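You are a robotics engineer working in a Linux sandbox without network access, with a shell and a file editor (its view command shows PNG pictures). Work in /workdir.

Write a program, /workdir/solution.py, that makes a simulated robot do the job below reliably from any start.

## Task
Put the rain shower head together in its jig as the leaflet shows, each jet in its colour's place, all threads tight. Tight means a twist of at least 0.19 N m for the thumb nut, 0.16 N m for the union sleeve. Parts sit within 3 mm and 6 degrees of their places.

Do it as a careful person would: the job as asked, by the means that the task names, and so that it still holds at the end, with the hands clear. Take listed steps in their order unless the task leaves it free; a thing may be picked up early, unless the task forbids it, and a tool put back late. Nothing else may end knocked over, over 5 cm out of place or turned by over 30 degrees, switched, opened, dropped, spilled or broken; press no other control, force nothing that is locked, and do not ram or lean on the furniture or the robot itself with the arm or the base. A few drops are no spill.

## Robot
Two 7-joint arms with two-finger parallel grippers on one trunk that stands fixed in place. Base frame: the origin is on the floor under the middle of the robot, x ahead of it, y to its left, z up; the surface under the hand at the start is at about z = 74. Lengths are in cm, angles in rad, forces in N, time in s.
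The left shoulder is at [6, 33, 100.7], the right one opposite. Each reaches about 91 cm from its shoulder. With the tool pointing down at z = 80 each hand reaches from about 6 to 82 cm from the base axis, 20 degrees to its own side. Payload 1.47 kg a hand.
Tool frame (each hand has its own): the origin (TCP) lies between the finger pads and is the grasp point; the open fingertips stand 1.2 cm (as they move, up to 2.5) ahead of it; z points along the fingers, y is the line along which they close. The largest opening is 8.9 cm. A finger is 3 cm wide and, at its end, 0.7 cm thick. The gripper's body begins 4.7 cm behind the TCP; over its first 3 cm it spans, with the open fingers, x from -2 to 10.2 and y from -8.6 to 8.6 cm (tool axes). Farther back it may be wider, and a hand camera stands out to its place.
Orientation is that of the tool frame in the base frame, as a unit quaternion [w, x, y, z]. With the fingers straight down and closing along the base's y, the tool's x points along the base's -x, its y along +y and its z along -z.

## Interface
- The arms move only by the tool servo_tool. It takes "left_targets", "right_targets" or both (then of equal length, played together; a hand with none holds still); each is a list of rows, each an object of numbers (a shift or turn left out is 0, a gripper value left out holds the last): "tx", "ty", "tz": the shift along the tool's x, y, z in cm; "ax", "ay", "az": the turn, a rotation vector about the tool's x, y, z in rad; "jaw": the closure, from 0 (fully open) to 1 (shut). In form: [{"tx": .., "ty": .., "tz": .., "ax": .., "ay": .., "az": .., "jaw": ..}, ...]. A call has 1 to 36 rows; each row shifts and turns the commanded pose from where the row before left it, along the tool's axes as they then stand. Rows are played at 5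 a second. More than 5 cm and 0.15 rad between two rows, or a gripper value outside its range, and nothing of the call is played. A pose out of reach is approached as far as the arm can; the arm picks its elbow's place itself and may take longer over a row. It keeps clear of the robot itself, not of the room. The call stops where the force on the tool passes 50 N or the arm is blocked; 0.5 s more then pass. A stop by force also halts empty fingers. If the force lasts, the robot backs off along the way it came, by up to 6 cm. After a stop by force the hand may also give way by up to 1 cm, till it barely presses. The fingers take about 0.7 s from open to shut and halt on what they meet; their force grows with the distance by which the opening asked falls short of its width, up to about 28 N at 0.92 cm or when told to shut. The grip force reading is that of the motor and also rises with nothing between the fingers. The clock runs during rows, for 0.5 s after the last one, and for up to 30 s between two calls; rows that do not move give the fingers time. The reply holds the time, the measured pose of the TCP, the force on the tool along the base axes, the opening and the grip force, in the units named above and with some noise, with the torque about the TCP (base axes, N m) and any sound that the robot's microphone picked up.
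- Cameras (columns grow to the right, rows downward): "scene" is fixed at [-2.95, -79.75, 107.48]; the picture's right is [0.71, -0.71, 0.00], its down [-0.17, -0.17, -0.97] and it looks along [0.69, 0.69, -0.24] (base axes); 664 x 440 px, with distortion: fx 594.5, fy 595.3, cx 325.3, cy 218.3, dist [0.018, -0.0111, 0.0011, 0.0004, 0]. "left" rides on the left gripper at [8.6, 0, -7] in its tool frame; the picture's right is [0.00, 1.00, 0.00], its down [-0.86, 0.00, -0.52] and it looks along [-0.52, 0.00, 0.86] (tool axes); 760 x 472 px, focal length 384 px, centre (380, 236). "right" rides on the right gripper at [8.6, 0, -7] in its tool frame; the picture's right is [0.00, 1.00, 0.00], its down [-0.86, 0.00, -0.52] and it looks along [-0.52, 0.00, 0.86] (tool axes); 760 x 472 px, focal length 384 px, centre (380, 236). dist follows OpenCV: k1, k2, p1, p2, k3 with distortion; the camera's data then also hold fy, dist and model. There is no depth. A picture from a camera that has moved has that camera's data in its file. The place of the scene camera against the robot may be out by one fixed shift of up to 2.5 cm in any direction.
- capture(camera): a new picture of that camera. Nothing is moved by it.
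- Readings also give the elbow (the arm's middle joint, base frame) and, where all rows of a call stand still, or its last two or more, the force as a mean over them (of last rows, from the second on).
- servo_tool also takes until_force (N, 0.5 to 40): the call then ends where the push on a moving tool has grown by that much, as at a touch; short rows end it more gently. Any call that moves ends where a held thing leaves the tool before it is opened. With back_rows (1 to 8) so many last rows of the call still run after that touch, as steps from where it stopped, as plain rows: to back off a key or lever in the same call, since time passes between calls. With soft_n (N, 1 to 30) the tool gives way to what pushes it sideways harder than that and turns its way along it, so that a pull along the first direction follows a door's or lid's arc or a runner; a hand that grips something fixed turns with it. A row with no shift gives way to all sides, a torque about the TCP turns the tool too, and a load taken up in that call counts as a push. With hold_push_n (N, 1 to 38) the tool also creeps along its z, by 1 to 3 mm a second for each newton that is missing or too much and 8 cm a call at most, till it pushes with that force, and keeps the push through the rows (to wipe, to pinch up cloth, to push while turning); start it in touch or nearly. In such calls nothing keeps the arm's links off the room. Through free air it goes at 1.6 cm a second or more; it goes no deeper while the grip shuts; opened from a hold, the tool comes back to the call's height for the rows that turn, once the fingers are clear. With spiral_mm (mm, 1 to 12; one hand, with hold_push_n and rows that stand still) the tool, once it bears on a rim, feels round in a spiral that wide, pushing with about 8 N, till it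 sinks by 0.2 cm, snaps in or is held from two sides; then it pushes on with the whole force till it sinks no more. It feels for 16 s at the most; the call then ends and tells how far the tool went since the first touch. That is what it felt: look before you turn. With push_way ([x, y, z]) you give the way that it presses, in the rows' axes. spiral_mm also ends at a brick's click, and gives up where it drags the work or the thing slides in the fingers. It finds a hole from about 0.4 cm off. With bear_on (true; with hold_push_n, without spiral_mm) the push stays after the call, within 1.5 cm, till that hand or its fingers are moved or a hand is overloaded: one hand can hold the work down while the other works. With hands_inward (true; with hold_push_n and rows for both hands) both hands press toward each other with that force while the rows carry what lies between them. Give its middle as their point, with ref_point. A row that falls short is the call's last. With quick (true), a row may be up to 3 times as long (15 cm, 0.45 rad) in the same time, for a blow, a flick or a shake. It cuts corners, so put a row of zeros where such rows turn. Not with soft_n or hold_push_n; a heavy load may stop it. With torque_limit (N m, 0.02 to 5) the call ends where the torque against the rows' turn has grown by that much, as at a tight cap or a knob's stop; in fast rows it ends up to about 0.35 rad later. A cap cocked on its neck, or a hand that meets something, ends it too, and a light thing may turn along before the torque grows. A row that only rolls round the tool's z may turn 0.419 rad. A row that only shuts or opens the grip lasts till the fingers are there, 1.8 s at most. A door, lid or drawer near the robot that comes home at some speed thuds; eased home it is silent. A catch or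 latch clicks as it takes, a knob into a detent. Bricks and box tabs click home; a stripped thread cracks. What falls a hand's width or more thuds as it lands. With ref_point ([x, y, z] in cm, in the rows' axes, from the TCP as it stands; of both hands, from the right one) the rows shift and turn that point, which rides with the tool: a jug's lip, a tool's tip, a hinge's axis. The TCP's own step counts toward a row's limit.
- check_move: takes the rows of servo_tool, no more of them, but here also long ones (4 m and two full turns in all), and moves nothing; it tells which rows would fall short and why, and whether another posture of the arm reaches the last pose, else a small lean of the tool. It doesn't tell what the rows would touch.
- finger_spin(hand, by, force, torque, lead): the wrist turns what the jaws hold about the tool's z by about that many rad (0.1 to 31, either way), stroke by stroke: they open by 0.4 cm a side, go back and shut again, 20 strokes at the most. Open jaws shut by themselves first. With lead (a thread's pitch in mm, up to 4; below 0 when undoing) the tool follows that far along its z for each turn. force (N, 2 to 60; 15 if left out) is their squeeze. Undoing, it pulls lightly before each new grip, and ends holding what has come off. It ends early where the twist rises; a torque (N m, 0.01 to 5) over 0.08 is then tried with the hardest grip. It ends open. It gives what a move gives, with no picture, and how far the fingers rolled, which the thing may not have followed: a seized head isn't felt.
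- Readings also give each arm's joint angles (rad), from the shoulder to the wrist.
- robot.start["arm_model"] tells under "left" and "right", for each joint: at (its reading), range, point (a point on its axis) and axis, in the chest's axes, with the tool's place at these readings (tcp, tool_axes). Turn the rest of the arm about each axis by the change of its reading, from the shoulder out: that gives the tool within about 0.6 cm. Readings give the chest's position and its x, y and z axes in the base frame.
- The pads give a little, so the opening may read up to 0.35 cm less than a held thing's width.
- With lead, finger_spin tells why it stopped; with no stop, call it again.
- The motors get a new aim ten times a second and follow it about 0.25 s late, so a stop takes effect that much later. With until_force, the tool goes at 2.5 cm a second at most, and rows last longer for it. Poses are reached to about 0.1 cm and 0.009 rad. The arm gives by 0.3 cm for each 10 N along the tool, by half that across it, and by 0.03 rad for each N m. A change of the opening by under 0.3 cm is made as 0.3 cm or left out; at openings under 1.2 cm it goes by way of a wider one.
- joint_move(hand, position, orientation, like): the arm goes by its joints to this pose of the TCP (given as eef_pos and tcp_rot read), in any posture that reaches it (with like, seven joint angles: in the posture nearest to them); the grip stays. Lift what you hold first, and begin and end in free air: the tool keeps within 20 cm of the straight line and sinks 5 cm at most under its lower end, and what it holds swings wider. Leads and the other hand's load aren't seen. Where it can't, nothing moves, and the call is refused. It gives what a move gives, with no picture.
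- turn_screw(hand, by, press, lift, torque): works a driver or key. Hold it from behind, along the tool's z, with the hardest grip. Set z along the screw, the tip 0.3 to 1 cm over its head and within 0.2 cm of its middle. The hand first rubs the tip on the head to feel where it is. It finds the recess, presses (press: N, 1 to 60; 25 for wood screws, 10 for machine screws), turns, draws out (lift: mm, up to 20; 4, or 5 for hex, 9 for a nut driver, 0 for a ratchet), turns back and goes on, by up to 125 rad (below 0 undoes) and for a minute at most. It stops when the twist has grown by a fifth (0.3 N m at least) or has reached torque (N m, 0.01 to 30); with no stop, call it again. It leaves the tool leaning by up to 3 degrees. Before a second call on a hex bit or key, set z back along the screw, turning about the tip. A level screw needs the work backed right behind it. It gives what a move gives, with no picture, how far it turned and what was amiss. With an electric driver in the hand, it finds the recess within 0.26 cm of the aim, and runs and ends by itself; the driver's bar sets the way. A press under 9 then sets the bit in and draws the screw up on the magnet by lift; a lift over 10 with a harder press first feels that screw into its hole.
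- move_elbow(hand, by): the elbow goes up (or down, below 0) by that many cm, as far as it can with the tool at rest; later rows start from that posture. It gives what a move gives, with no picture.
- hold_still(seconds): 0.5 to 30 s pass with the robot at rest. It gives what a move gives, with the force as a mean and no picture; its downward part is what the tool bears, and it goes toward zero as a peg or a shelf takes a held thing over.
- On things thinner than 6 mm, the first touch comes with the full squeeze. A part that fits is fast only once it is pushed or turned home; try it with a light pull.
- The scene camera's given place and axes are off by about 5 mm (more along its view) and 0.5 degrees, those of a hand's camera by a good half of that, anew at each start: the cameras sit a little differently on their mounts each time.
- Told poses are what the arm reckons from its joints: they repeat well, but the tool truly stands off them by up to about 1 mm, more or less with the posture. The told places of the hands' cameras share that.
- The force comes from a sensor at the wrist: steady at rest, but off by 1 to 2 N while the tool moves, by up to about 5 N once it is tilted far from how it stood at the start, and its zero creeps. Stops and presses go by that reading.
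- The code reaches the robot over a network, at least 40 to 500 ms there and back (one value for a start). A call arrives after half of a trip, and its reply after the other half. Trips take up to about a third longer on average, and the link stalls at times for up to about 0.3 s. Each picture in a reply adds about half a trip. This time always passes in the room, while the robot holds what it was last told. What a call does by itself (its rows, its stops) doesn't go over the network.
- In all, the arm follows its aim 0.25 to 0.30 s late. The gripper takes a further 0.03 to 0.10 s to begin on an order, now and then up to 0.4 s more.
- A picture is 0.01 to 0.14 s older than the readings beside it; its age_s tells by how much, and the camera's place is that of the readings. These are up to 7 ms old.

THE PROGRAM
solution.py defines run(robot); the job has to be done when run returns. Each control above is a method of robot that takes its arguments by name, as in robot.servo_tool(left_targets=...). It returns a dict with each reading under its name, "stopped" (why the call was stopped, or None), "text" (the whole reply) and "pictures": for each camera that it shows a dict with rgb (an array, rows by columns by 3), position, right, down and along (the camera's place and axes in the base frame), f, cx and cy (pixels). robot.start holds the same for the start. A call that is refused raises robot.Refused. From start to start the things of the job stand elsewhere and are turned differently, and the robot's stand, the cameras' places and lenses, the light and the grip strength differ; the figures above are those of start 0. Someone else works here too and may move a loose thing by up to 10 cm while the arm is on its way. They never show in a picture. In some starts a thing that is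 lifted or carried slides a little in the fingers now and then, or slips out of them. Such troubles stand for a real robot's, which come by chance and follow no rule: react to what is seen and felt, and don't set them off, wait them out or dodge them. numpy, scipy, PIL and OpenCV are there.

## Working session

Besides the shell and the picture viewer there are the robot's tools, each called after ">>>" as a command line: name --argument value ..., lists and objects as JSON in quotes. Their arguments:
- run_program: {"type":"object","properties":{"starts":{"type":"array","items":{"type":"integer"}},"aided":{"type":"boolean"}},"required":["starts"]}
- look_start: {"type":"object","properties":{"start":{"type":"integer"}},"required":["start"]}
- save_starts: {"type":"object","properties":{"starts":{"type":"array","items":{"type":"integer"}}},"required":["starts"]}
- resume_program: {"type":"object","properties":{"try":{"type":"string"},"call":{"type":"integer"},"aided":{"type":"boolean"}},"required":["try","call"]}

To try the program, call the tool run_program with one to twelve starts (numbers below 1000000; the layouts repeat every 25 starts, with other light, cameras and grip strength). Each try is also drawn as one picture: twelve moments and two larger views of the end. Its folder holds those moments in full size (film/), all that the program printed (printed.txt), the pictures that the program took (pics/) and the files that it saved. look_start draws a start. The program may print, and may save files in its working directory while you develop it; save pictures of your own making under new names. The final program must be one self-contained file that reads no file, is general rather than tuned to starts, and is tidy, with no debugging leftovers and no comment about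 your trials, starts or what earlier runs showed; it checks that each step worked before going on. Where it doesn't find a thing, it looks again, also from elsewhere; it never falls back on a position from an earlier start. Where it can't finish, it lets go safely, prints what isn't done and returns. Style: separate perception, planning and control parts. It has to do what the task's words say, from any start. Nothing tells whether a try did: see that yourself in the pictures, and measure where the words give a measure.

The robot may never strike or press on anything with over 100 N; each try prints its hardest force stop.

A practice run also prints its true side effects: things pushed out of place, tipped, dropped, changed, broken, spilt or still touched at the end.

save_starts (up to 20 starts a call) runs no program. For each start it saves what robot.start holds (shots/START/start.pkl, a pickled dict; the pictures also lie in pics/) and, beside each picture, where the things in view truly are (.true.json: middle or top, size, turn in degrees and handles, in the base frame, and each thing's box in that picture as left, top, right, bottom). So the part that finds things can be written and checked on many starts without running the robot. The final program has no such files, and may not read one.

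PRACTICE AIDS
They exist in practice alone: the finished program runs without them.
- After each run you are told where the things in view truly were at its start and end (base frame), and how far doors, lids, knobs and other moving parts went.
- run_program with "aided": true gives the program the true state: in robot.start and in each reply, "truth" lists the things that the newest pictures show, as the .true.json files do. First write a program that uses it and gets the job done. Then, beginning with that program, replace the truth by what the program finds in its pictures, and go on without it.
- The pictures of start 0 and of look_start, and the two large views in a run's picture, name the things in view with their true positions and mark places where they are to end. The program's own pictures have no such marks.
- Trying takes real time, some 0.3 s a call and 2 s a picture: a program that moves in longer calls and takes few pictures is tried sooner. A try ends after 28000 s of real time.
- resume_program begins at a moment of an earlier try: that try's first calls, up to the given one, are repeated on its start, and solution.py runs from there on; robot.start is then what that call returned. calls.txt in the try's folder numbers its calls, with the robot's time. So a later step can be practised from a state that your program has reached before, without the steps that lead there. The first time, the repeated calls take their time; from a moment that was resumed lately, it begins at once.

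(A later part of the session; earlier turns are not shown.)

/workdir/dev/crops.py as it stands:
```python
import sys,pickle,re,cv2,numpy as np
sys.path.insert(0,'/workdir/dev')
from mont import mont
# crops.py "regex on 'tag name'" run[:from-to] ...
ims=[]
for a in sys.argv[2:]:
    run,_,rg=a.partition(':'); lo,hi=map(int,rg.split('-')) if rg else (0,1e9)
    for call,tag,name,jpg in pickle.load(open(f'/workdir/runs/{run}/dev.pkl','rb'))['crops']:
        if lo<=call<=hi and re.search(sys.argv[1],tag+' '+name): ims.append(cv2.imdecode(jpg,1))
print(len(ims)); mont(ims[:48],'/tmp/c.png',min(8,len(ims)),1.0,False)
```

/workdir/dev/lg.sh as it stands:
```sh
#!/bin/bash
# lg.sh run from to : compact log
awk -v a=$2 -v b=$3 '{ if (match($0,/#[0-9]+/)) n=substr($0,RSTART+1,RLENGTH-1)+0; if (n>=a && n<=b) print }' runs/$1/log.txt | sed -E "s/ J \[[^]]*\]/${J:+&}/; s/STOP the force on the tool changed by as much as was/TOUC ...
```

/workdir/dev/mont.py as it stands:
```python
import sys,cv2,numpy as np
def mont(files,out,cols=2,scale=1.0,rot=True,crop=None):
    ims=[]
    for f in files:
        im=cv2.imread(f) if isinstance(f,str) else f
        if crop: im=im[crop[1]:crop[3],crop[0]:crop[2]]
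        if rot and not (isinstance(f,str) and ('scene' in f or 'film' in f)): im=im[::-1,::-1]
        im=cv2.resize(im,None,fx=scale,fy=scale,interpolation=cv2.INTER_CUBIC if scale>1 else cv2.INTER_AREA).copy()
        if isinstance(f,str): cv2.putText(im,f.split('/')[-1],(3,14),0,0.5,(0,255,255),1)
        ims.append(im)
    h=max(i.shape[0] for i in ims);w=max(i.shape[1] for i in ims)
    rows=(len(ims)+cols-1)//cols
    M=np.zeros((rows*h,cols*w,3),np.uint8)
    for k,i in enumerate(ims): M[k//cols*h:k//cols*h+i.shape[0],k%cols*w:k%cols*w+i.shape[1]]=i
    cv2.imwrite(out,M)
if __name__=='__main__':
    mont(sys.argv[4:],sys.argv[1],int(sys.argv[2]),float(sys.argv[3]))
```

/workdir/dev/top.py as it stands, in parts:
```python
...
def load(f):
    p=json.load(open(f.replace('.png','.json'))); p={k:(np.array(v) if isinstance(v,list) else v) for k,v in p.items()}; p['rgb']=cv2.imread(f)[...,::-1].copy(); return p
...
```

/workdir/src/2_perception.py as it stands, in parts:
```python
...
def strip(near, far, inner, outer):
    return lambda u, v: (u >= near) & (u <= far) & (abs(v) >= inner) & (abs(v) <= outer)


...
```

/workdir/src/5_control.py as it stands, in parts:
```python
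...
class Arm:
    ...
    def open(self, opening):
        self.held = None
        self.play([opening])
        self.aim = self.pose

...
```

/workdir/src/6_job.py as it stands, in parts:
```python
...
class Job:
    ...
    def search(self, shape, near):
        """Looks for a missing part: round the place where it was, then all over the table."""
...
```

```bash
cd /workdir && W=150 dev/lg.sh 017_start101 296 345 | grep -v travel; echo; W=150 dev/lg.sh 017_start101 548 590 | grep -v travel | awk 'NR<8 || NR%2==0'
```

```text
 #297 619.5 tighten r n1 [73.42 -1.73 84.65] [75 20] F [-0.9 0.2 0.4] Tz -0.04 w 3.44 0.0 
 SEE #298 tighten thumb nut [73.50 -1.41 77.45] score 0.77 d [-0.02 0.02 0.00] 
 #299 623.4 tighten r n11 {uf=5} [73.45 -1.66 80.14] [75 20] F [-0.6 0.1 0.5] Tz -0.03 w 3.44 0.0 
 #300 627.6 tighten r n15 {tl=0.1} [73.32 -1.34 80.15] [-25 20] F [-1. -1.1 3.4] Tz 0.04 w 2.33 12.1 
 #301 631.9 tighten r n15 [73.51 -1.66 80.16] [75 20] F [-0.8 0.3 0.5] Tz -0.04 w 3.47 0.0 
 #302 636.1 tighten r n15 {tl=0.1} [73.44 -1.43 80.08] [-25 20] F [-0.9 -2.3 3.1] Tz 0.03 w 2.33 11.9 
 #303 640.3 tighten r n15 [73.59 -1.56 80.02] [75 20] F [-0.6 0. 0.4] Tz -0.02 w 3.44 0.0 
 #304 644.9 tighten r n15 {tl=0.1} [73.50 -1.45 79.95] [-25 20] F [-2.8 -4.1 3.5] Tz 0.02 w 2.29 12.3 
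 #305 649.6 tighten r n15 [73.67 -1.58 80.02] [75 20] F [-0.6 0.1 1.] Tz -0.02 w 3.44 0.0 
 #306 653.8 tighten r n15 {tl=0.1} [73.58 -1.45 79.90] [-25 20] F [-3. -4.5 4.1] Tz 0.0 w 2.29 11.7 
 #307 658.5 tighten r n15 [73.74 -1.53 79.83] [75 20] F [-0.5 0.1 0.4] Tz -0.03 w 3.44 0.0 
 #308 662.9 tighten r n15 {tl=0.1} [73.65 -1.50 79.79] [-26 20] F [-3. -5.4 3.7] Tz 0.04 w 2.29 12.5 
 #309 667.5 tighten r n15 [73.82 -1.44 79.76] [75 20] F [-0.7 0.3 0.4] Tz -0.04 w 3.44 0.1 
 #310 671.7 tighten r n15 {tl=0.1} [73.74 -1.53 79.74] [-25 20] F [-4. -5.9 4.3] Tz 0.05 w 2.29 12.0 
 #311 676.8 tighten r n15 [73.88 -1.43 79.67] [75 20] F [-0.6 -0.3 0.4] Tz -0.03 w 3.44 0.0 
 #312 681.0 tighten r n15 {tl=0.1} [73.81 -1.56 79.72] [-25 20] F [-4.1 -6.4 5.3] Tz 0.05 w 2.29 12.0 
 #313 685.6 tighten r n15 [74.02 -1.48 79.65] [75 20] F [-0.8 -0.3 1.] Tz -0.03 w 3.44 0.0 
 #314 690.1 tighten r n15 {tl=0.1} [73.85 -1.59 79.67] [-25 20] F [-7.3 -7.3 6.2] Tz 0.07 w 2.29 12.3 
 #315 695.1 tighten r n15 [74.04 -1.38 79.62] [75 20] F [-1.6 0.6 2.9] Tz -0.05 w 3.47 0.1 
 #316 699.5 tighten r n15 {tl=0.1} [73.89 -1.60 79.67] [-25 20] F [-7.6 -8.2 9.4] Tz 0.1 w 2.29 11.5 
 #317 704.7 tighten r n15 [74.13 -1.34 79.64] [75 20] F [-1.5 1.2 3.2] Tz -0.05 w 3.44 0.0 
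 #318 709.5 tighten r n15 {tl=0.1} [74.02 -1.60 79.67] [-15 20] F [0. 0.9 0.9] Tz 0.03 w 2.29 11.0 STOP the torque grew by the amount asked; the comma
 #319 710.9 tighten/wrench r n1 [74.02 -1.60 79.67] [-15 20] F [-0.2 0.3 0.6] Tz 0.02 w 2.29 24.4 
 #320 712.1 tighten/wrench r n1 [74.02 -1.61 79.68] [-17 20] F [-1. -0.4 0.6] Tz 0.12 w 2.29 24.1 
 #321 713.3 tighten/wrench r n1 [74.02 -1.62 79.68] [-18 19] F [-0.9 -1. 0.4] Tz 0.1 w 2.29 24.2 
 #322 714.5 tighten/wrench r n1 [74.01 -1.63 79.68] [-20 20] F [-1.1 -1.1 0.5] Tz 0.11 w 2.29 24.2 
 #323 715.8 tighten/wrench r n1 [74.01 -1.64 79.68] [-21 19] F [-1.5 -1.4 0.3] Tz 0.15 w 2.29 23.7 
 #324 717.0 tighten/wrench r n1 [74.01 -1.65 79.68] [-22 19] F [-1.8 -1. 1.4] Tz 0.07 w 2.29 23.9 
 #325 718.2 tighten/wrench r n1 [74.00 -1.67 79.68] [-24 19] F [-1. -0.9 0.8] Tz 0.07 w 2.29 24.1 
 #326 719.4 tighten/wrench r n1 [74.00 -1.68 79.68] [-26 19] F [-0.8 -0.9 0.6] Tz 0.09 w 2.29 24.4 
 #327 720.8 tighten/wrench r n1 [74.00 -1.64 79.66] [-26 19] F [-0.5 0.4 0.7] Tz 0.01 w 3.41 0.1 
thumb nut: row 2 steps farther than a row can; nothing moved
 #328 722.7 let_go r n1 [74.00 -1.66 79.64] [-26 19] F [-0.6 0.1 0.1] Tz 0.01 w 4.31 0.2 
 #329 727.4 let_go r n18 [58.94 -55.98 90.17] [-20 0] F [-0.6 -0.1 0.5] Tz 0.0 w 4.31 0.1 
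 #330 728.8 let_go l n1 [59.06 56.09 89.55] [20 0] F [0.5 -0.3 0.2] Tz -0.01 w 4.37 0.0 
 #331 730.2 let_go l n2 [59.00 56.00 89.97] [20 0] F [0.3 -0.3 0.2] Tz -0.01 w 4.37 0.1 
 #333 735.7 tighten r n1 [73.44 -1.68 84.73] [75 20] F [-0.7 0.1 0.2] Tz -0.03 w 3.41 0.1 
 SEE #334 tighten thumb nut [73.53 -1.33 77.45] score 0.79 d [0.01 0.10 -0.00] 
 #335 739.7 tighten r n11 {uf=5} [73.46 -1.58 80.20] [75 20] F [-0.7 0. 0.5] Tz -0.03 w 3.41 0.1 
 #336 743.9 tighten r n15 {tl=0.1} [73.40 -1.42 80.24] [-25 20] F [-1.2 -3.4 4.2] Tz 0.04 w 2.33 12.1 
 #337 748.7 tighten r n15 [73.51 -1.64 80.12] [75 20] F [-1. -0.3 0.3] Tz -0.04 w 3.47 0.1 
 #338 753.1 tighten r n15 {tl=0.1} [73.46 -1.44 80.11] [-25 20] F [-1.1 -4. 2.4] Tz 0.03 w 2.33 12.3 
 #339 757.8 tighten r n15 [73.60 -1.52 80.08] [75 20] F [-0.6 0.1 0.6] Tz -0.03 w 3.47 0.0 
 #340 762.0 tighten r n15 {tl=0.1} [73.55 -1.48 80.03] [-25 20] F [-1.4 -4.2 1.9] Tz 0.03 w 2.33 12.0 
 #341 766.6 tighten r n15 [73.72 -1.47 80.04] [75 20] F [-0.7 0.1 0.6] Tz -0.03 w 3.47 0.3 
 #342 771.1 tighten r n15 {tl=0.1} [73.60 -1.50 79.90] [-25 21] F [-3.3 -6. 2.4] Tz 0.04 w 2.33 12.5 
 #343 775.7 tighten r n15 [73.74 -1.43 79.96] [75 20] F [-1. 0.3 0.1] Tz -0.04 w 3.47 0.1 
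 #344 780.0 tighten r n15 {tl=0.1} [73.68 -1.53 79.83] [-25 20] F [-3. -6.2 2.2] Tz 0.06 w 2.33 12.7 
 #345 784.6 tighten r n15 [73.82 -1.44 79.86] [75 20] F [-1.1 0. 0.2] Tz -0.05 w 3.44 0.0 

 #548 1294.3 tighten r n1 [73.82 -14.27 84.69] [85 12] F [-1.2 -0.4 0.5] Tz -0.02 w 3.44 0.1 
 SEE #549 tighten thumb nut [73.48 -13.75 77.45] score 0.54 d [-0.36 0.30 -0.00] TRUE-est [-12.98 -0.45 -0.60] tilt 0 yaw 42.0
 #550 1298.3 tighten r n11 {uf=5} [73.46 -13.92 80.05] [86 12] F [-1.5 -0.5 0.9] Tz -0.03 w 3.44 0.0 
 #551 1303.5 tighten r n20 {tl=0.1} [73.44 -14.07 80.10] [-55 12] F [-2.6 -5.1 3.4] Tz 0.06 w 2.33 11.4 
 #552 1309.2 tighten r n20 [73.43 -13.98 80.12] [86 12] F [-1.4 -0.4 1.1] Tz -0.03 w 3.47 0.1 
 #553 1315.0 tighten r n20 {tl=0.1} [73.49 -14.16 80.14] [-55 12] F [-0.7 -5.5 2.9] Tz 0.05 w 2.33 12.2 
 #554 1320.6 tighten r n20 [73.45 -13.96 80.15] [85 12] F [-1.1 0. 1.] Tz -0.02 w 3.44 0.0 
 #555 1325.9 tighten r n20 {tl=0.1} [73.49 -14.19 80.14] [-55 12] F [-0.8 -5.6 2.1] Tz 0.06 w 2.33 12.0 
 #557 1337.1 tighten r n20 {tl=0.1} [73.45 -14.21 80.15] [-55 13] F [1.2 -6.2 2.5] Tz 0.06 w 2.33 12.2 
 #559 1348.4 tighten r n20 {tl=0.1} [73.39 -14.21 80.14] [-55 13] F [0.4 -6.6 3.] Tz 0.06 w 2.33 11.9 
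 #561 1359.3 tighten r n20 {tl=0.1} [73.39 -14.24 80.15] [-55 13] F [1. -5.9 1.8] Tz 0.05 w 2.33 12.3 
 #563 1370.5 tighten r n20 {tl=0.1} [73.39 -14.25 80.16] [-55 12] F [0.6 -5.7 3.1] Tz 0.06 w 2.33 11.7 
 #565 1381.5 tighten r n20 {tl=0.1} [73.32 -14.23 80.18] [-55 12] F [0.7 -5.5 2.6] Tz 0.05 w 2.33 12.1 
 #567 1393.2 tighten r n20 {tl=0.1} [73.28 -14.18 80.15] [-55 13] F [0.2 -5.4 3.5] Tz 0.06 w 2.33 11.7 
 #569 1404.2 tighten r n20 {tl=0.1} [73.21 -14.13 80.15] [-55 13] F [2.4 -5. 2.9] Tz 0.07 w 2.33 11.6 
 #571 1415.6 tighten r n20 {tl=0.1} [73.18 -14.11 80.17] [-55 12] F [1.1 -3.4 3.2] Tz 0.05 w 2.33 12.1 
 #573 1426.5 tighten r n20 {tl=0.1} [73.17 -14.09 80.18] [-55 13] F [1.8 -3.9 3.3] Tz 0.05 w 2.33 11.8 
 #575 1438.1 tighten r n20 {tl=0.1} [73.17 -14.08 80.12] [-55 13] F [3.4 -4.2 3.3] Tz 0.05 w 2.33 12.1 
 #577 1449.0 tighten r n20 {tl=0.1} [73.14 -14.07 80.17] [-55 13] F [2.9 -3.9 2.7] Tz 0.04 w 2.33 12.2 
 #579 1460.2 tighten r n20 {tl=0.1} [73.14 -14.05 80.12] [-55 12] F [2.3 -3.1 3.5] Tz 0.05 w 2.33 12.2 
 #581 1471.2 tighten r n20 {tl=0.1} [73.08 -13.98 80.17] [-55 12] F [4.4 -3.2 1.9] Tz 0.05 w 2.33 12.0 
 #583 1482.1 tighten r n20 {tl=0.1} [72.93 -13.70 80.40] [-55 13] F [-1.7 -1.9 6.3] Tz 0.04 w 1.89 2.4 
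 #585 1493.4 tighten r n20 {tl=0.1} [72.84 -13.55 80.32] [-55 12] F [-0.5 0.4 6.1] Tz 0.06 w 1.92 0.4 
 #587 1502.3 tighten r n20 {tl=0.1} [72.98 -14.16 80.53] [38 13] F [-0.9 -1. 1.1] Tz -0.01 w 1.89 0.1 STOP the held thing left the tool; the commanded
 #588 1503.7 let_go r n1 [72.98 -14.16 80.53] [38 12] F [-0.9 -0.3 0.7] Tz 0.0 w 2.76 0.0 
 #590 1509.0 let_go l n1 [58.98 56.01 89.97] [20 0] F [1.1 -1.2 0.3] Tz -0.04 w 6.17 0.0 
```

```bash
cd /workdir && cat > dev/tq.py <<'E'
import re,sys,glob
for f in sorted(glob.glob(f'/workdir/runs/{sys.argv[1]}*/log.txt')):
    print(f.split('/')[-2]); s=[]; w=[]; lean=None
    for l in open(f):
        m=re.search(r'#(\d+) \S+ (\S+) (\w) n(\d+) (\{.*?\})? *\[(.*?)\] \[(.*?)\] F \[(.*?)\] Tz (\S+) w (\S+) (\S+)',l)
        if m and 'tighten' in m[2]:
            if m[5] and 'torque' in m[5]: s.append(round(100*float(m[9]))); lean=m[7].split()[1]; g=m[11]
            if 'wrench' in m[2]:
                w.append(str(round(100*float(m[9])))+('|%d|'%len(s) if float(m[11])<3 else '')); 
                if float(m[11])>3: G=m[11]
        if (l.startswith('turned') or ('thumb nut:' in l and 'fitted' not in l)) and s:
            print('  lean',lean,'n',len(s),'run',sorted(s)[len(s)//2],'G',G if w else '', 'W',' '.join(w)[-150:],l.strip()[:12]); s=[];w=[]
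E
python3 dev/tq.py 017
```

```text
017_start0
  lean 20 n 19 run 1 G 26.5 W -1 1|14| 11 36 -2|19| turned 38.39
  lean 0 n 9 run 2 G 26.0 W -9 1 6 21 28 1|9| turned 41.90
  lean 0 n 9 run 5 G 27.1 W 3 16 24 2|9| turned 42.07
  lean 12 n 18 run 9 G 26.7 W 3 16 30 2|18| turned 42.96
  lean 0 n 5 run 6 G 27.1 W 3 9 10 11 14 14 13 15 3|4| 6 27 3|5| turned 19.07
017_start101
  lean 20 n 10 run 4 G 24.4 W 2 12 10 11 15 7 7 9 1|10| thumb nut: r
  lean 20 n 10 run 7 G 23.6 W 5 12 16 14 13 12 11 13 4|10| thumb nut: r
  lean 20 n 5 run 5 G 24.1 W -4 16 15 15 13 15 18 25 3|5| turned 8.221
  lean 0 n 9 run 4 G 24.9 W -9 24 28 1|9| turned 41.49
  lean 0 n 9 run 3 G 23.2 W -14 -10 -9 3 16 22 33 1|9| turned 42.21
  lean 13 n 19 run 5 G  W  thumb nut: i
  lean 13 n 9 run 5 G  W  thumb nut: i
  lean 12 n 13 run 5 G  W  thumb nut: i
  lean 12 n 16 run 6 G  W  thumb nut: i
017_start103
  lean 0 n 8 run -2 G 27.5 W 4 19 24 34 -1|8| turned 37.91
  lean 0 n 8 run 1 G 26.8 W -5 7 18 22 36 -1|8| turned 38.35
017_start104
  lean 0 n 9 run 1 G 20.6 W 0 16 24 -1|9| turned 42.15
  lean 0 n 11 run 2 G 20.6 W 1 12 6 8 8 8 9 8 0|9| 3 17 21 17 19 19 17 16 0|10| 5 20 20 23 20 20 16 18 0|11| turned 42.95
  lean 0 n 9 run 2 G 19.9 W -10 4 17 31 0|9| turned 41.95
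  lean 0 n 9 run 2 G 19.7 W -2 0 0 1 1 1 1 2 0|8| -22 3 14 22 31 -1|9| turned 41.96
  lean 0 n 4 run 2 G 20.6 W -3 12 16 18 19 21 0|4| turned 18.51
017_start105
  lean 20 n 16 run -4 G  W  thumb nut: i
  lean 20 n 5 run -2 G 27.0 W -6 19 30 0|5| turned 8.550
  lean 0 n 9 run 0 G 26.7 W 7 33 -2|9| turned 41.36
  lean 0 n 9 run 1 G 24.9 W -18 -1 -6 -6 -9 6 17 27 -1|9| turned 41.15
  lean 12 n 18 run 1 G 27.2 W -1 33 1|18| turned 42.17
  lean 0 n 4 run 0 G 27.9 W -24 18 23 -2|4| turned 18.56
017_start106
017_start107
  lean 0 n 7 run 1 G 26.5 W -10 7 21 11 20 27 0|7| turned 32.29
  lean 0 n 8 run 3 G 26.5 W -5 12 12 16 16 19 17 22 2|7| 9 19 30 0|8| turned 32.86
  lean 0 n 9 run 3 G 26.6 W 1 31 0|9| turned 39.75
  lean 12 n 17 run 5 G 26.5 W 3 1|6| 2 5 5 4 5 5 5 5 3|8| 3 5 5 7 7 6 6 6 5|9| 3 6 6 6 7 6 6 6 4|10| 4 7 7 6 6 7 7 7 4|13| 5 5 7 5 7 7 5 5 3|14| 3 6 6 6 6 6 5 6 4|16| 7 22 45 3|17| turned 36.64
  lean 0 n 4 run 6 G 26.8 W -10 23 3|4| turned 18.59
017_start108
```

```bash
cd /workdir && grep -n "tighten" runs/017_start104/log.txt | grep -E "wrench|STOP" | head -3 | cut -c1-120; W=140 dev/lg.sh 017_start104 296 310; sed -n 298,302p runs/017_start104/calls.txt | cut -c1-150; python3 - <<'E'
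import pickle
D=pickle.load(open('/workdir/runs/017_start104/dev.pkl','rb'))
for t,T in D['views']:
    if 300<t[0]<420: print(t,[(x['centre'],x['yaw']) for x in T if x['name']=='thumb nut'])
print([x for x in D['views'][-1][1] if 'sleeve' in x['name']])
E
```

```text
345:  #303 514.3 tighten l n14 {'torque_limit': 0.1} [68.00 3.14 79.72] [-60   0] F [ 1.  -0.2  0.1] Tz -0.11 w 2.33 10.
346:  #304 515.1 tighten/wrench l n1  [68.00 3.14 79.72] [-60   0] F [-0.9  0.6  1.2] Tz 0.0 w 2.33 20.7 J [ 0.5  1.  -0
347:  #305 515.9 tighten/wrench l n1  [68.00 3.14 79.72] [-61   0] F [-0.1 -0.4 -0.1] Tz 0.16 w 2.33 20.3 J [ 0.5  1.  -
 #296 486.7 tighten l n14 [68.00 3.22 79.91] [115 0] F [0.2 -0.2 0.1] Tz -0.01 w 3.45 0.1 
 #297 491.9 tighten l n14 {tl=0.1} [68.02 3.18 79.75] [-166 0] F [-0.4 1. 3.3] Tz 0.0 w 2.33 10.0 
 #298 495.9 tighten l n14 [67.95 3.12 79.87] [114 0] F [-0.4 -0.3 -0.5] Tz -0.01 w 3.48 0.1 
 #299 499.9 tighten l n14 {tl=0.1} [68.08 3.19 79.76] [-166 0] F [0.6 1.1 2.6] Tz 0.01 w 2.33 10.4 
 #300 503.5 tighten l n14 [67.95 3.18 79.82] [114 0] F [0.1 -0.2 -0.6] Tz -0.01 w 3.48 0.1 
 #301 507.6 tighten l n14 {tl=0.1} [68.02 3.15 79.74] [-166 0] F [-1.5 0. 2.8] Tz 0.01 w 2.33 10.5 
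 #302 511.3 tighten l n14 [67.96 3.16 79.80] [114 0] F [-0.1 -0.3 -0.5] Tz 0.0 w 3.48 0.1 
 #303 514.3 tighten l n14 {tl=0.1} [68.00 3.14 79.72] [-60 0] F [1. -0.2 0.1] Tz -0.11 w 2.33 10.3 STOP the torque grew by the amount asked;
 #304 515.1 tighten/wrench l n1 [68.00 3.14 79.72] [-60 0] F [-0.9 0.6 1.2] Tz 0.0 w 2.33 20.7 
 #305 515.9 tighten/wrench l n1 [68.00 3.14 79.72] [-61 0] F [-0.1 -0.4 -0.1] Tz 0.16 w 2.33 20.3 
 #306 516.7 tighten/wrench l n1 [67.99 3.15 79.72] [-62 0] F [-0.3 -0.8 0.1] Tz 0.24 w 2.33 20.6 
 #307 517.7 tighten/wrench l n1 [68.00 3.15 79.72] [-62 0] F [-0.2 -0.5 -0.3] Tz -0.01 w 3.45 0.1 
 #308 519.3 tighten l n5 [67.95 3.18 83.76] [-62 0] F [0. -0.5 -0.5] Tz -0.01 w 3.45 0.1 
 #309 520.1 tighten l n1 [67.94 3.17 83.73] [-62 0] F [-0.1 -0.6 -0.5] Tz -0.02 w 3.45 0.1 
 SEE #310 tighten thumb nut [68.03 3.13 76.90] score 0.75 d [-0.04 -0.06 -0.00] TRUE-est [0.07 0.07 -0.05] tilt 0 yaw -173.0
turned 42.158633720761514
thumb nut: fitted
298 495.9 s servo_tool
299 499.9 s servo_tool
300 503.5 s servo_tool
301 507.6 s servo_tool
302 511.3 s servo_tool
(310, 'left', 3.45) [([46.5, -44.1, 74.8], -107.0), ([68.1, 3.2, 77.6], -173.0)]
(314, 'right', 4.05) [([46.5, -44.1, 74.8], -107.0), ([68.1, 3.2, 77.6], -173.0)]
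(318, 'right', 2.48) [([46.5, -44.1, 74.8], -107.0), ([68.1, 3.2, 77.6], -173.0)]
(321, 'right', 2.48) [([46.5, -44.1, 74.8], -107.0), ([68.1, 3.2, 77.6], -173.0)]
(329, 'right', 3.4) [([46.5, -44.1, 74.8], -107.0), ([68.1, 3.3, 77.6], -173.0)]
(333, 'left', 3.45) [([46.5, -44.1, 74.8], -107.0), ([68.1, 3.3, 77.6], -173.0)]
(385, 'left', 3.4) [([46.5, -44.1, 74.8], -107.0), ([68.1, 3.3, 77.6], -173.0)]
(389, 'right', 4.0) [([46.5, -44.1, 74.8], -107.0), ([68.1, 3.3, 77.6], -173.0)]
(393, 'right', 2.45) [([46.5, -44.1, 74.8], -107.0), ([68.1, 3.3, 77.6], -173.0)]
(396, 'right', 2.45) [([46.5, -44.1, 74.8], -107.0), ([68.1, 3.3, 77.6], -173.0)]
(405, 'right', 3.45) [([46.5, -44.1, 74.8], -107.0), ([68.0, 3.2, 77.6], -173.0)]
(408, 'right', 3.45) [([46.5, -44.1, 74.8], -107.0), ([68.0, 3.2, 77.6], -173.0)]
[]
```

```bash
cd /workdir && cat > solution.py <<'E'
import numpy as np
def run(robot):
    tot=[0]
    def nut():
        for cam in ('left','scene'):
            T=[t for t in robot.capture(camera=cam).get('truth',[]) if t['name']=='thumb nut' and t['centre'][2]>76]
            if T: return T[0]['centre'][2],T[0]['yaw']
    def go(rows,see=True,**k):
        r=robot.servo_tool(left_targets=rows,**k); w,x,y,z=r['left_tcp_rot']
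        yaw=np.degrees(np.arctan2(2*(x*y+w*z),1-2*(y*y+z*z)))
        print(f"{yaw:.1f} T{r['left_torque'][2]} w{r['left_gripper_width']} g{r['left_gripper_force']}",nut() if see else '',(r['stopped'] or '')[:20],r.get('heard') or '',end='; ')
    go([{'jaw':1}]); go([{'az':0.4}]*6)
    print()
    for i in range(16): go([{'az':0.06}])
    print('\nregrip')
    go([{'jaw':0.6}]+[{'az':-0.4}]*4+[{'jaw':1}])
    for i in range(12): go([{'az':0.03}],i%4==3)
    print('\nlong')
    go([{'az':0.2}]*4)
    print('\nundo')
    go([{'jaw':0.6},{'jaw':1}],False)
    for i in range(8): go([{'az':-0.025}])
    go([{'az':-0.3}]*3)
    go([{'jaw':0.6}],False)
    r=robot.finger_spin(hand='left',by=6,lead=0.8,torque=0.25); print('\n',r['text'][:700],r['stopped'],nut())
E
```

```text
(no output)
```

>>> resume_program --try "017_start104" --call 302 --aided true

```text
start 104: the program ran to its end; ended at 575 s after 77 calls; force stops 0; side effects: none; picture: runs/018_start104/film.png
truly, at the start (base frame, cm): rain jet middle [46.0, 46.1, 75.0], turned -19.0 degrees; mist jet middle [55.1, 14.1, 75.0], turned 160.0 degrees; rain jet middle [39.4, -21.6, 75.0], turned 85.0 degrees; mist jet middle [49.3, -7.8, 75.0], turned 45.0 degrees; massage jet middle [44.4, 39.8, 75.0], turned 59.0 degrees; mist jet middle [41.4, 13.2, 75.0], turned 174.0 degrees; rain jet middle [67.5, 11.7, 75.0], turned 167.0 degrees; mist jet middle [48.5, 24.8, 75.0], turned 45.0 degrees; rain jet middle [47.8, 18.6, 75.0], turned 162.0 degrees; seal frame middle [59.7, -24.2, 74.8], turned 177.0 degrees; back cover middle [65.1, 28.8, 75.9], turned -21.0 degrees; flow limiter middle [65.4, -57.8, 74.8], turned 37.0 degrees; ball joint middle [44.3, -49.7, 76.3], turned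 -120.0 degrees; inlet filter middle [75.9, -16.0, 75.0], turned 113.0 degrees; thumb nut middle [46.5, -44.1, 74.8], turned -107.0 degrees; thumb nut middle [47.6, -26.3, 74.8], turned -21.0 degrees
truly, at the end (base frame, cm): back cover middle [61.8, -3.1, 77.4], turned -90.0 degrees; flow limiter middle [65.4, -57.8, 74.8], turned 37.0 degrees; ball joint middle [44.3, -49.7, 76.3], turned -120.0 degrees; inlet filter middle [75.9, -16.0, 75.0], turned 113.0 degrees; thumb nut middle [46.5, -44.1, 74.8], turned -107.0 degrees; thumb nut middle [68.2, 3.2, 77.6], turned -167.0 degrees; thumb nut middle [63.1, -35.6, 74.8], turned 144.0 degrees; thumb nut middle [40.9, -26.9, 74.8], turned 19.0 degrees; union sleeve middle [45.3, -14.0, 75.8], turned -58.0 degrees; shower face middle [61.8, -3.1, 76.1], turned -90.0 degrees; fittings block middle [60.8, -44.0, 74.8], turned -90.0 degrees; shower head leaflet middle [91.9, -8.8, 87.3], turned -94.0 degrees
114.5 T-0.02 w2.45 g21.1 (77.6, -8.0)  ; -23.2 T0.03 w2.33 g21.1 (77.6, -135.0)  ; 
-26.7 T0.03 w2.33 g21.0 (77.6, -139.0)  ; -29.5 T0.25 w2.35 g20.8 (77.6, -140.0)  ; -32.9 T0.22 w2.4 g20.5 (77.6, -140.0)  ; -36.4 T0.21 w2.45 g21.3 (77.6, -140.0)  ; -39.9 T0.18 w2.45 g20.8 (77.6, -140.0)  ; -43.3 T0.19 w2.48 g20.3 (77.6, -140.0)  ; -46.8 T0.16 w2.48 g20.3 (77.6, -140.0)  ; -50.2 T0.08 w2.48 g20.3 (77.6, -140.0)  ; -53.9 T0.04 w2.48 g20.6 (77.6, -140.0)  ; -57.2 T0.04 w2.48 g21.0 (77.6, -140.0)  ; -60.8 T0.02 w2.45 g20.4 (77.6, -140.0)  ; -64.3 T-0.01 w2.4 g20.5 (77.6, -140.0)  ; -68.0 T-0.07 w2.35 g21.1 (77.6, -140.0)  ; -71.2 T0.03 w2.33 g21.2 (77.6, -140.0)  ; -74.0 T0.29 w2.33 g21.1 (77.6, -140.0)  ; -77.7 T0.27 w2.35 g21.0 (77.6, -140.0)  ; 
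regrip
13.7 T0.03 w2.33 g21.0 (77.6, -143.0)  ; 12.4 T0.27 w2.33 g20.8   ; 10.8 T0.27 w2.35 g20.7   ; 9.1 T0.28 w2.35 g20.4   ; 7.3 T0.2 w2.4 g21.6 (77.6, -143.0)  ; 5.4 T0.25 w2.45 g20.0   ; 3.7 T0.18 w2.45 g20.8   ; 1.9 T0.16 w2.45 g20.7   ; 0.3 T0.17 w2.48 g20.9 (77.6, -144.0)  ; -1.5 T0.15 w2.48 g20.6   ; -3.3 T0.16 w2.48 g20.6   ; -5.2 T0.16 w2.48 g20.4   ; -6.6 T0.13 w2.48 g21.4 (77.6, -144.0)  ; 
long
-52.8 T0.04 w2.48 g20.7 (77.6, -144.0)  ; 
undo
-53.0 T-0.01 w2.48 g20.9   ; -52.0 T-0.1 w2.48 g20.8 (77.6, -144.0)  ; -50.4 T-0.1 w2.48 g20.8 (77.6, -144.0)  ; -49.0 T-0.05 w2.48 g20.4 (77.6, -143.0)  ; -47.5 T-0.03 w2.48 g21.5 (77.6, -143.0)  ; -46.0 T-0.05 w2.48 g21.3 (77.6, -143.0)  ; -44.5 T-0.02 w2.48 g21.2 (77.6, -143.0)  ; -43.1 T-0.03 w2.45 g21.5 (77.6, -143.0)  ; -41.3 T0.0 w2.45 g20.5 (77.6, -143.0)  ; 10.0 T0.1 w2.35 g20.5 (77.6, -143.0)  ; 10.0 T0.0 w3.6 g0.1   ; 
 t: 575.0
left_eef_pos: [68.16, 3.2, 79.8]
left_tcp_rot: [-0.002, -0.231, 0.973, 0.0]
left_ft_force: [0.0, 0.0, -0.1]
left_mean force: [-0.43, -0.01, -0.02]
left_torque: [0.01, 0.0, -0.01]
left_gripper_width: 3.65
left_gripper_force: 0.0
left_joint angles: [0.286, 1.002, 0.293, 1.042, -0.271, 1.136, -2.112]
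left_elbow: [31.81, 23.8, 112.28]
right_eef_pos: [58.92, -55.94, 90.05]
right_tcp_rot: [-0.001, 0.984, -0.176, -0.002]
right_ft_force: [-0.2, -0.1, 0.2]
right_mean force: [-0.22, -0.09, 0.18]
right_torque: [0.01, -0.02, 0.0]
right_gripper_width: 3.45
right_gripper_force: 0.0
right_joint angles: [-0.251, 0.424, -0.188, 1.681, 0.091, 1.049, -0.115]
right_elbow: [22.01, -38.12, 125.3]
chest p None (77.6, -167.0)
```

```bash
cd /workdir && cat > solution.py <<'E'
import numpy as np
def run(robot):
    def nut():
        for cam in ('left','scene'):
            T=[t for t in robot.capture(camera=cam).get('truth',[]) if t['name']=='thumb nut' and t['centre'][2]>76]
            if T: return int(T[0]['yaw'])
    def show(r,see=True):
        w,x,y,z=r['left_tcp_rot']
        yaw=np.degrees(np.arctan2(2*(x*y+w*z),1-2*(y*y+z*z)))
        print(f"{yaw:.1f} T{r['left_torque'][2]} w{r['left_gripper_width']}",nut() if see else '',(r['stopped'] or '')[:20],r.get('heard') or '',end='; ')
    def go(rows,see=True,**k): show(robot.servo_tool(left_targets=rows,**k),see)
    def spin(**k):
        r=robot.finger_spin(hand='left',**k); print('\nSPIN',k,r['t'],[l[:300] for l in r['text'].split('\n') if not l.startswith(('left_','right_','chest','t:'))]); show(r)
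    go([{'jaw':1}]); go([{'az':0.4}]*6)
    for i in range(12): go([{'az':0.012}])
    print('\nhold')
    for i in range(3): show(robot.hold_still(seconds=3))
    go([{'jaw':0.6}],False)
    spin(by=1,lead=0.8,torque=0.2)
    spin(by=1,lead=0.8,torque=0.25)
    spin(by=3,lead=0.8,torque=0.25)
    print('\nfast')
    for i in range(2):
        go([{'jaw':1}]+[{'az':0.4}]*3); go([{'jaw':0.6}]+[{'az':-0.4}]*3)
    print('\nslow')
    for i in range(2):
        go([{'jaw':1}]+[{'az':0.04}]*30); go([{'jaw':0.6}]+[{'az':-0.4}]*3)
    print('\nlimit')
    for i in range(3):
        go([{'jaw':1}]+[{'az':0.04}]*30,torque_limit=0.22)
E
```

```text
(no output)
```

>>> resume_program --try "017_start104" --call 302 --aided true

```text
start 104: the program ran to its end; ended at 601 s after 63 calls; force stops 0; side effects: rh nut1 is still touched; picture: runs/019_start104/film.png
truly, at the start (base frame, cm): rain jet middle [46.0, 46.1, 75.0], turned -19.0 degrees; mist jet middle [55.1, 14.1, 75.0], turned 160.0 degrees; rain jet middle [39.4, -21.6, 75.0], turned 85.0 degrees; mist jet middle [49.3, -7.8, 75.0], turned 45.0 degrees; massage jet middle [44.4, 39.8, 75.0], turned 59.0 degrees; mist jet middle [41.4, 13.2, 75.0], turned 174.0 degrees; rain jet middle [67.5, 11.7, 75.0], turned 167.0 degrees; mist jet middle [48.5, 24.8, 75.0], turned 45.0 degrees; rain jet middle [47.8, 18.6, 75.0], turned 162.0 degrees; seal frame middle [59.7, -24.2, 74.8], turned 177.0 degrees; back cover middle [65.1, 28.8, 75.9], turned -21.0 degrees; flow limiter middle [65.4, -57.8, 74.8], turned 37.0 degrees; ball joint middle [44.3, -49.7, 76.3], turned -120.0 degrees; inlet filter middle [75.9, -16.0, 75.0], turned 113.0 degrees; thumb nut middle [46.5, -44.1, 74.8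], turned -107.0 degrees; thumb nut middle [47.6, -26.3, 74.8], turned -21.0 degrees
truly, at the end (base frame, cm): back cover middle [61.7, -3.1, 77.4], turned -89.0 degrees; flow limiter middle [65.4, -57.8, 74.8], turned 37.0 degrees; ball joint middle [44.3, -49.7, 76.3], turned -120.0 degrees; inlet filter middle [75.9, -16.0, 75.0], turned 113.0 degrees; thumb nut middle [46.5, -44.1, 74.8], turned -107.0 degrees; thumb nut middle [68.0, 3.3, 77.6], turned -170.0 degrees; thumb nut middle [63.1, -35.6, 74.8], turned 144.0 degrees; thumb nut middle [40.9, -26.9, 74.8], turned 19.0 degrees; union sleeve middle [45.3, -14.0, 75.8], turned -58.0 degrees; shower face middle [61.8, -3.1, 76.1], turned -90.0 degrees; fittings block middle [60.8, -44.0, 74.8], turned -90.0 degrees; shower head leaflet middle [91.9, -8.8, 87.3], turned -94.0 degrees
114.5 T-0.02 w2.45 -8  ; -23.2 T0.06 w2.33 -135  ; -24.0 T0.04 w2.33 -136  ; -24.5 T0.13 w2.33 -136  ; -25.1 T0.15 w2.33 -137  ; -25.9 T0.03 w2.33 -138  ; -26.5 T0.11 w2.33 -138  ; -27.2 T0.08 w2.33 -139  ; -27.8 T0.02 w2.33 -139  ; -28.6 T0.09 w2.33 -140  ; -28.9 T0.09 w2.33 -140  ; -29.8 T0.14 w2.33 -141  ; -30.4 T0.26 w2.33 -141  ; -30.9 T0.28 w2.33 -142  ; 
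hold
-31.3 T0.14 w2.33 -142  ; -31.3 T0.12 w2.33 -142  ; -31.3 T0.07 w2.33 -142  ; -31.3 T-0.01 w3.55   ; 
SPIN {'by': 1, 'lead': 0.8, 'torque': 0.2} 548.6 ['fingers rolled: 0.017', 'strokes: 2', 'stopped: the twist at the wrist rose to the torque asked for']
-37.4 T-0.01 w3.55 -149 the twist at the wri ; 
SPIN {'by': 1, 'lead': 0.8, 'torque': 0.25} 559.9 ['fingers rolled: 0.017', 'strokes: 2', 'stopped: the twist at the wrist rose to the torque asked for']
-40.2 T0.01 w3.55 -152 the twist at the wri ; 
SPIN {'by': 3, 'lead': 0.8, 'torque': 0.25} 571.2 ['fingers rolled: 0.017', 'strokes: 2', 'stopped: the twist at the wrist rose to the torque asked for']
-41.5 T0.0 w3.55 -154 the twist at the wri ; 
fast
-110.2 T0.09 w2.48 -154  ; -41.5 T-0.01 w3.52 -154  ; -110.0 T0.25 w2.4 -169  ; -41.5 T-0.03 w3.52 -169  ; 
slow
-109.8 T0.23 w2.4 -169  ; -41.1 T-0.01 w3.52 -169  ; -109.7 T0.24 w2.4 -170  ; -41.1 T0.01 w3.52 -169  ; 
limit
-58.0 T-0.11 w2.33 -169 stopped in row 10 (l ; -58.4 T-0.04 w2.33 -169 stopped in row 3 (le ; -58.7 T-0.02 w2.33 -170 stopped in row 3 (le ;
```

```bash
cd /workdir && W=175 dev/lg.sh 017_start101 490 549 | grep -E "SEE|insert |STOCK|slip" | cut -c1-175; python3 dev/crops.py 'nut' 017_start101:488-549 017_start103:360-412
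```

```text
 SEE #492 pick thumb nut [68.91 -56.10 74.00] score 0.77 d [0.10 -0.07 -0.00] 
 SEE #496 pick thumb nut [68.85 -56.19 73.99] score 0.84 d [0.00 0.01 -0.00] 
thumb nut: it slipped out of the right hand
 SEE #504 stock thumb nut [67.85 -43.73 74.01] score 0.70 
 STOCK missing [] cpu 0.1
 SEE #507 pick thumb nut [67.43 -44.36 74.01] score 0.04 d [-0.42 -0.63 0.00] 
 SEE #513 stock thumb nut [75.20 -41.42 74.01] score 0.81 
 STOCK missing [] cpu 0.2
 SEE #516 pick thumb nut [75.49 -41.40 74.01] score 0.82 d [0.28 0.01 -0.00] 
 SEE #520 pick thumb nut [75.55 -41.34 74.01] tilt 1.1 yaw -0.0 score 0.59 d [0.07 0.00 0.00] 
thumb nut: it slipped out of the right hand
 SEE #528 stock thumb nut [73.35 -30.16 74.01] score 0.72 TRUE-est [-12.85 15.96 2.84] tilt 0 yaw 42.0
 STOCK missing [] cpu 0.1
 SEE #531 pick thumb nut [73.57 -30.13 74.01] score 0.83 d [0.21 0.03 -0.00] TRUE-est [-13.07 15.93 2.84] tilt 0 yaw 42.0
 SEE #535 pick thumb nut [73.57 -30.14 74.01] score 0.55 d [0.01 -0.00 0.00] TRUE-est [-13.07 15.94 2.84] tilt 0 yaw 42.0
 #537 1273.2 insert r n1 [70.94 -14.76 83.49] [15 10] F [-0.9 -0.2 -0.1] Tz 0.01 w 2.33 25.1 
 SEE #538 insert/check_hold thumb nut [70.96 -14.75 80.50] tilt 0.0 yaw 15.0 score 0.55 d [-0.00 0.00 0.00] TRUE-est [-10.46 0.55 -3.65] tilt 0 yaw 42.0
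 SEE #538 slid thumb nut [71.16 -14.69 80.44] tilt 11.6 yaw 15.0 score 0.67 d [0.20 0.07 -0.06] TRUE-est [-10.52 0.52 -3.57] tilt 0 yaw 42.0
 SEE #538 insert/locate stud end [73.52 -14.11 77.00] score 0.65 d [-0.02 -0.03 0.00] 
 #539 1277.3 insert r n7 [73.54 -14.09 81.75] [15 10] F [-1. -0.3 0.3] Tz 0.02 w 2.33 25.2 
 #540 1278.6 insert r n1 [73.54 -14.12 81.42] [15 10] F [-0.9 -0.4 0.1] Tz 0.01 w 2.33 24.8 
 #541 1282.2 insert r n13 {uf=3} [73.57 -14.08 80.14] [15 11] F [-0.7 -0.1 0.1] Tz 0.01 w 2.33 24.4 
 #542 1284.2 insert r n5 {push=4, soft_n=1.5} [73.59 -14.07 79.85] [15 11] F [-2.1 -0.5 3.9] Tz 0.02 w 2.33 24.2 
 SEE #546 insert/release thumb nut [73.84 -14.05 77.45] score 0.56 d [0.32 0.06 -0.00] TRUE-est [-13.34 -0.15 -0.60] tilt 0 yaw 42.0
 SEE #549 tighten thumb nut [73.48 -13.75 77.45] score 0.54 d [-0.36 0.30 -0.00] TRUE-est [-12.98 -0.45 -0.60] tilt 0 yaw 42.0
27
```

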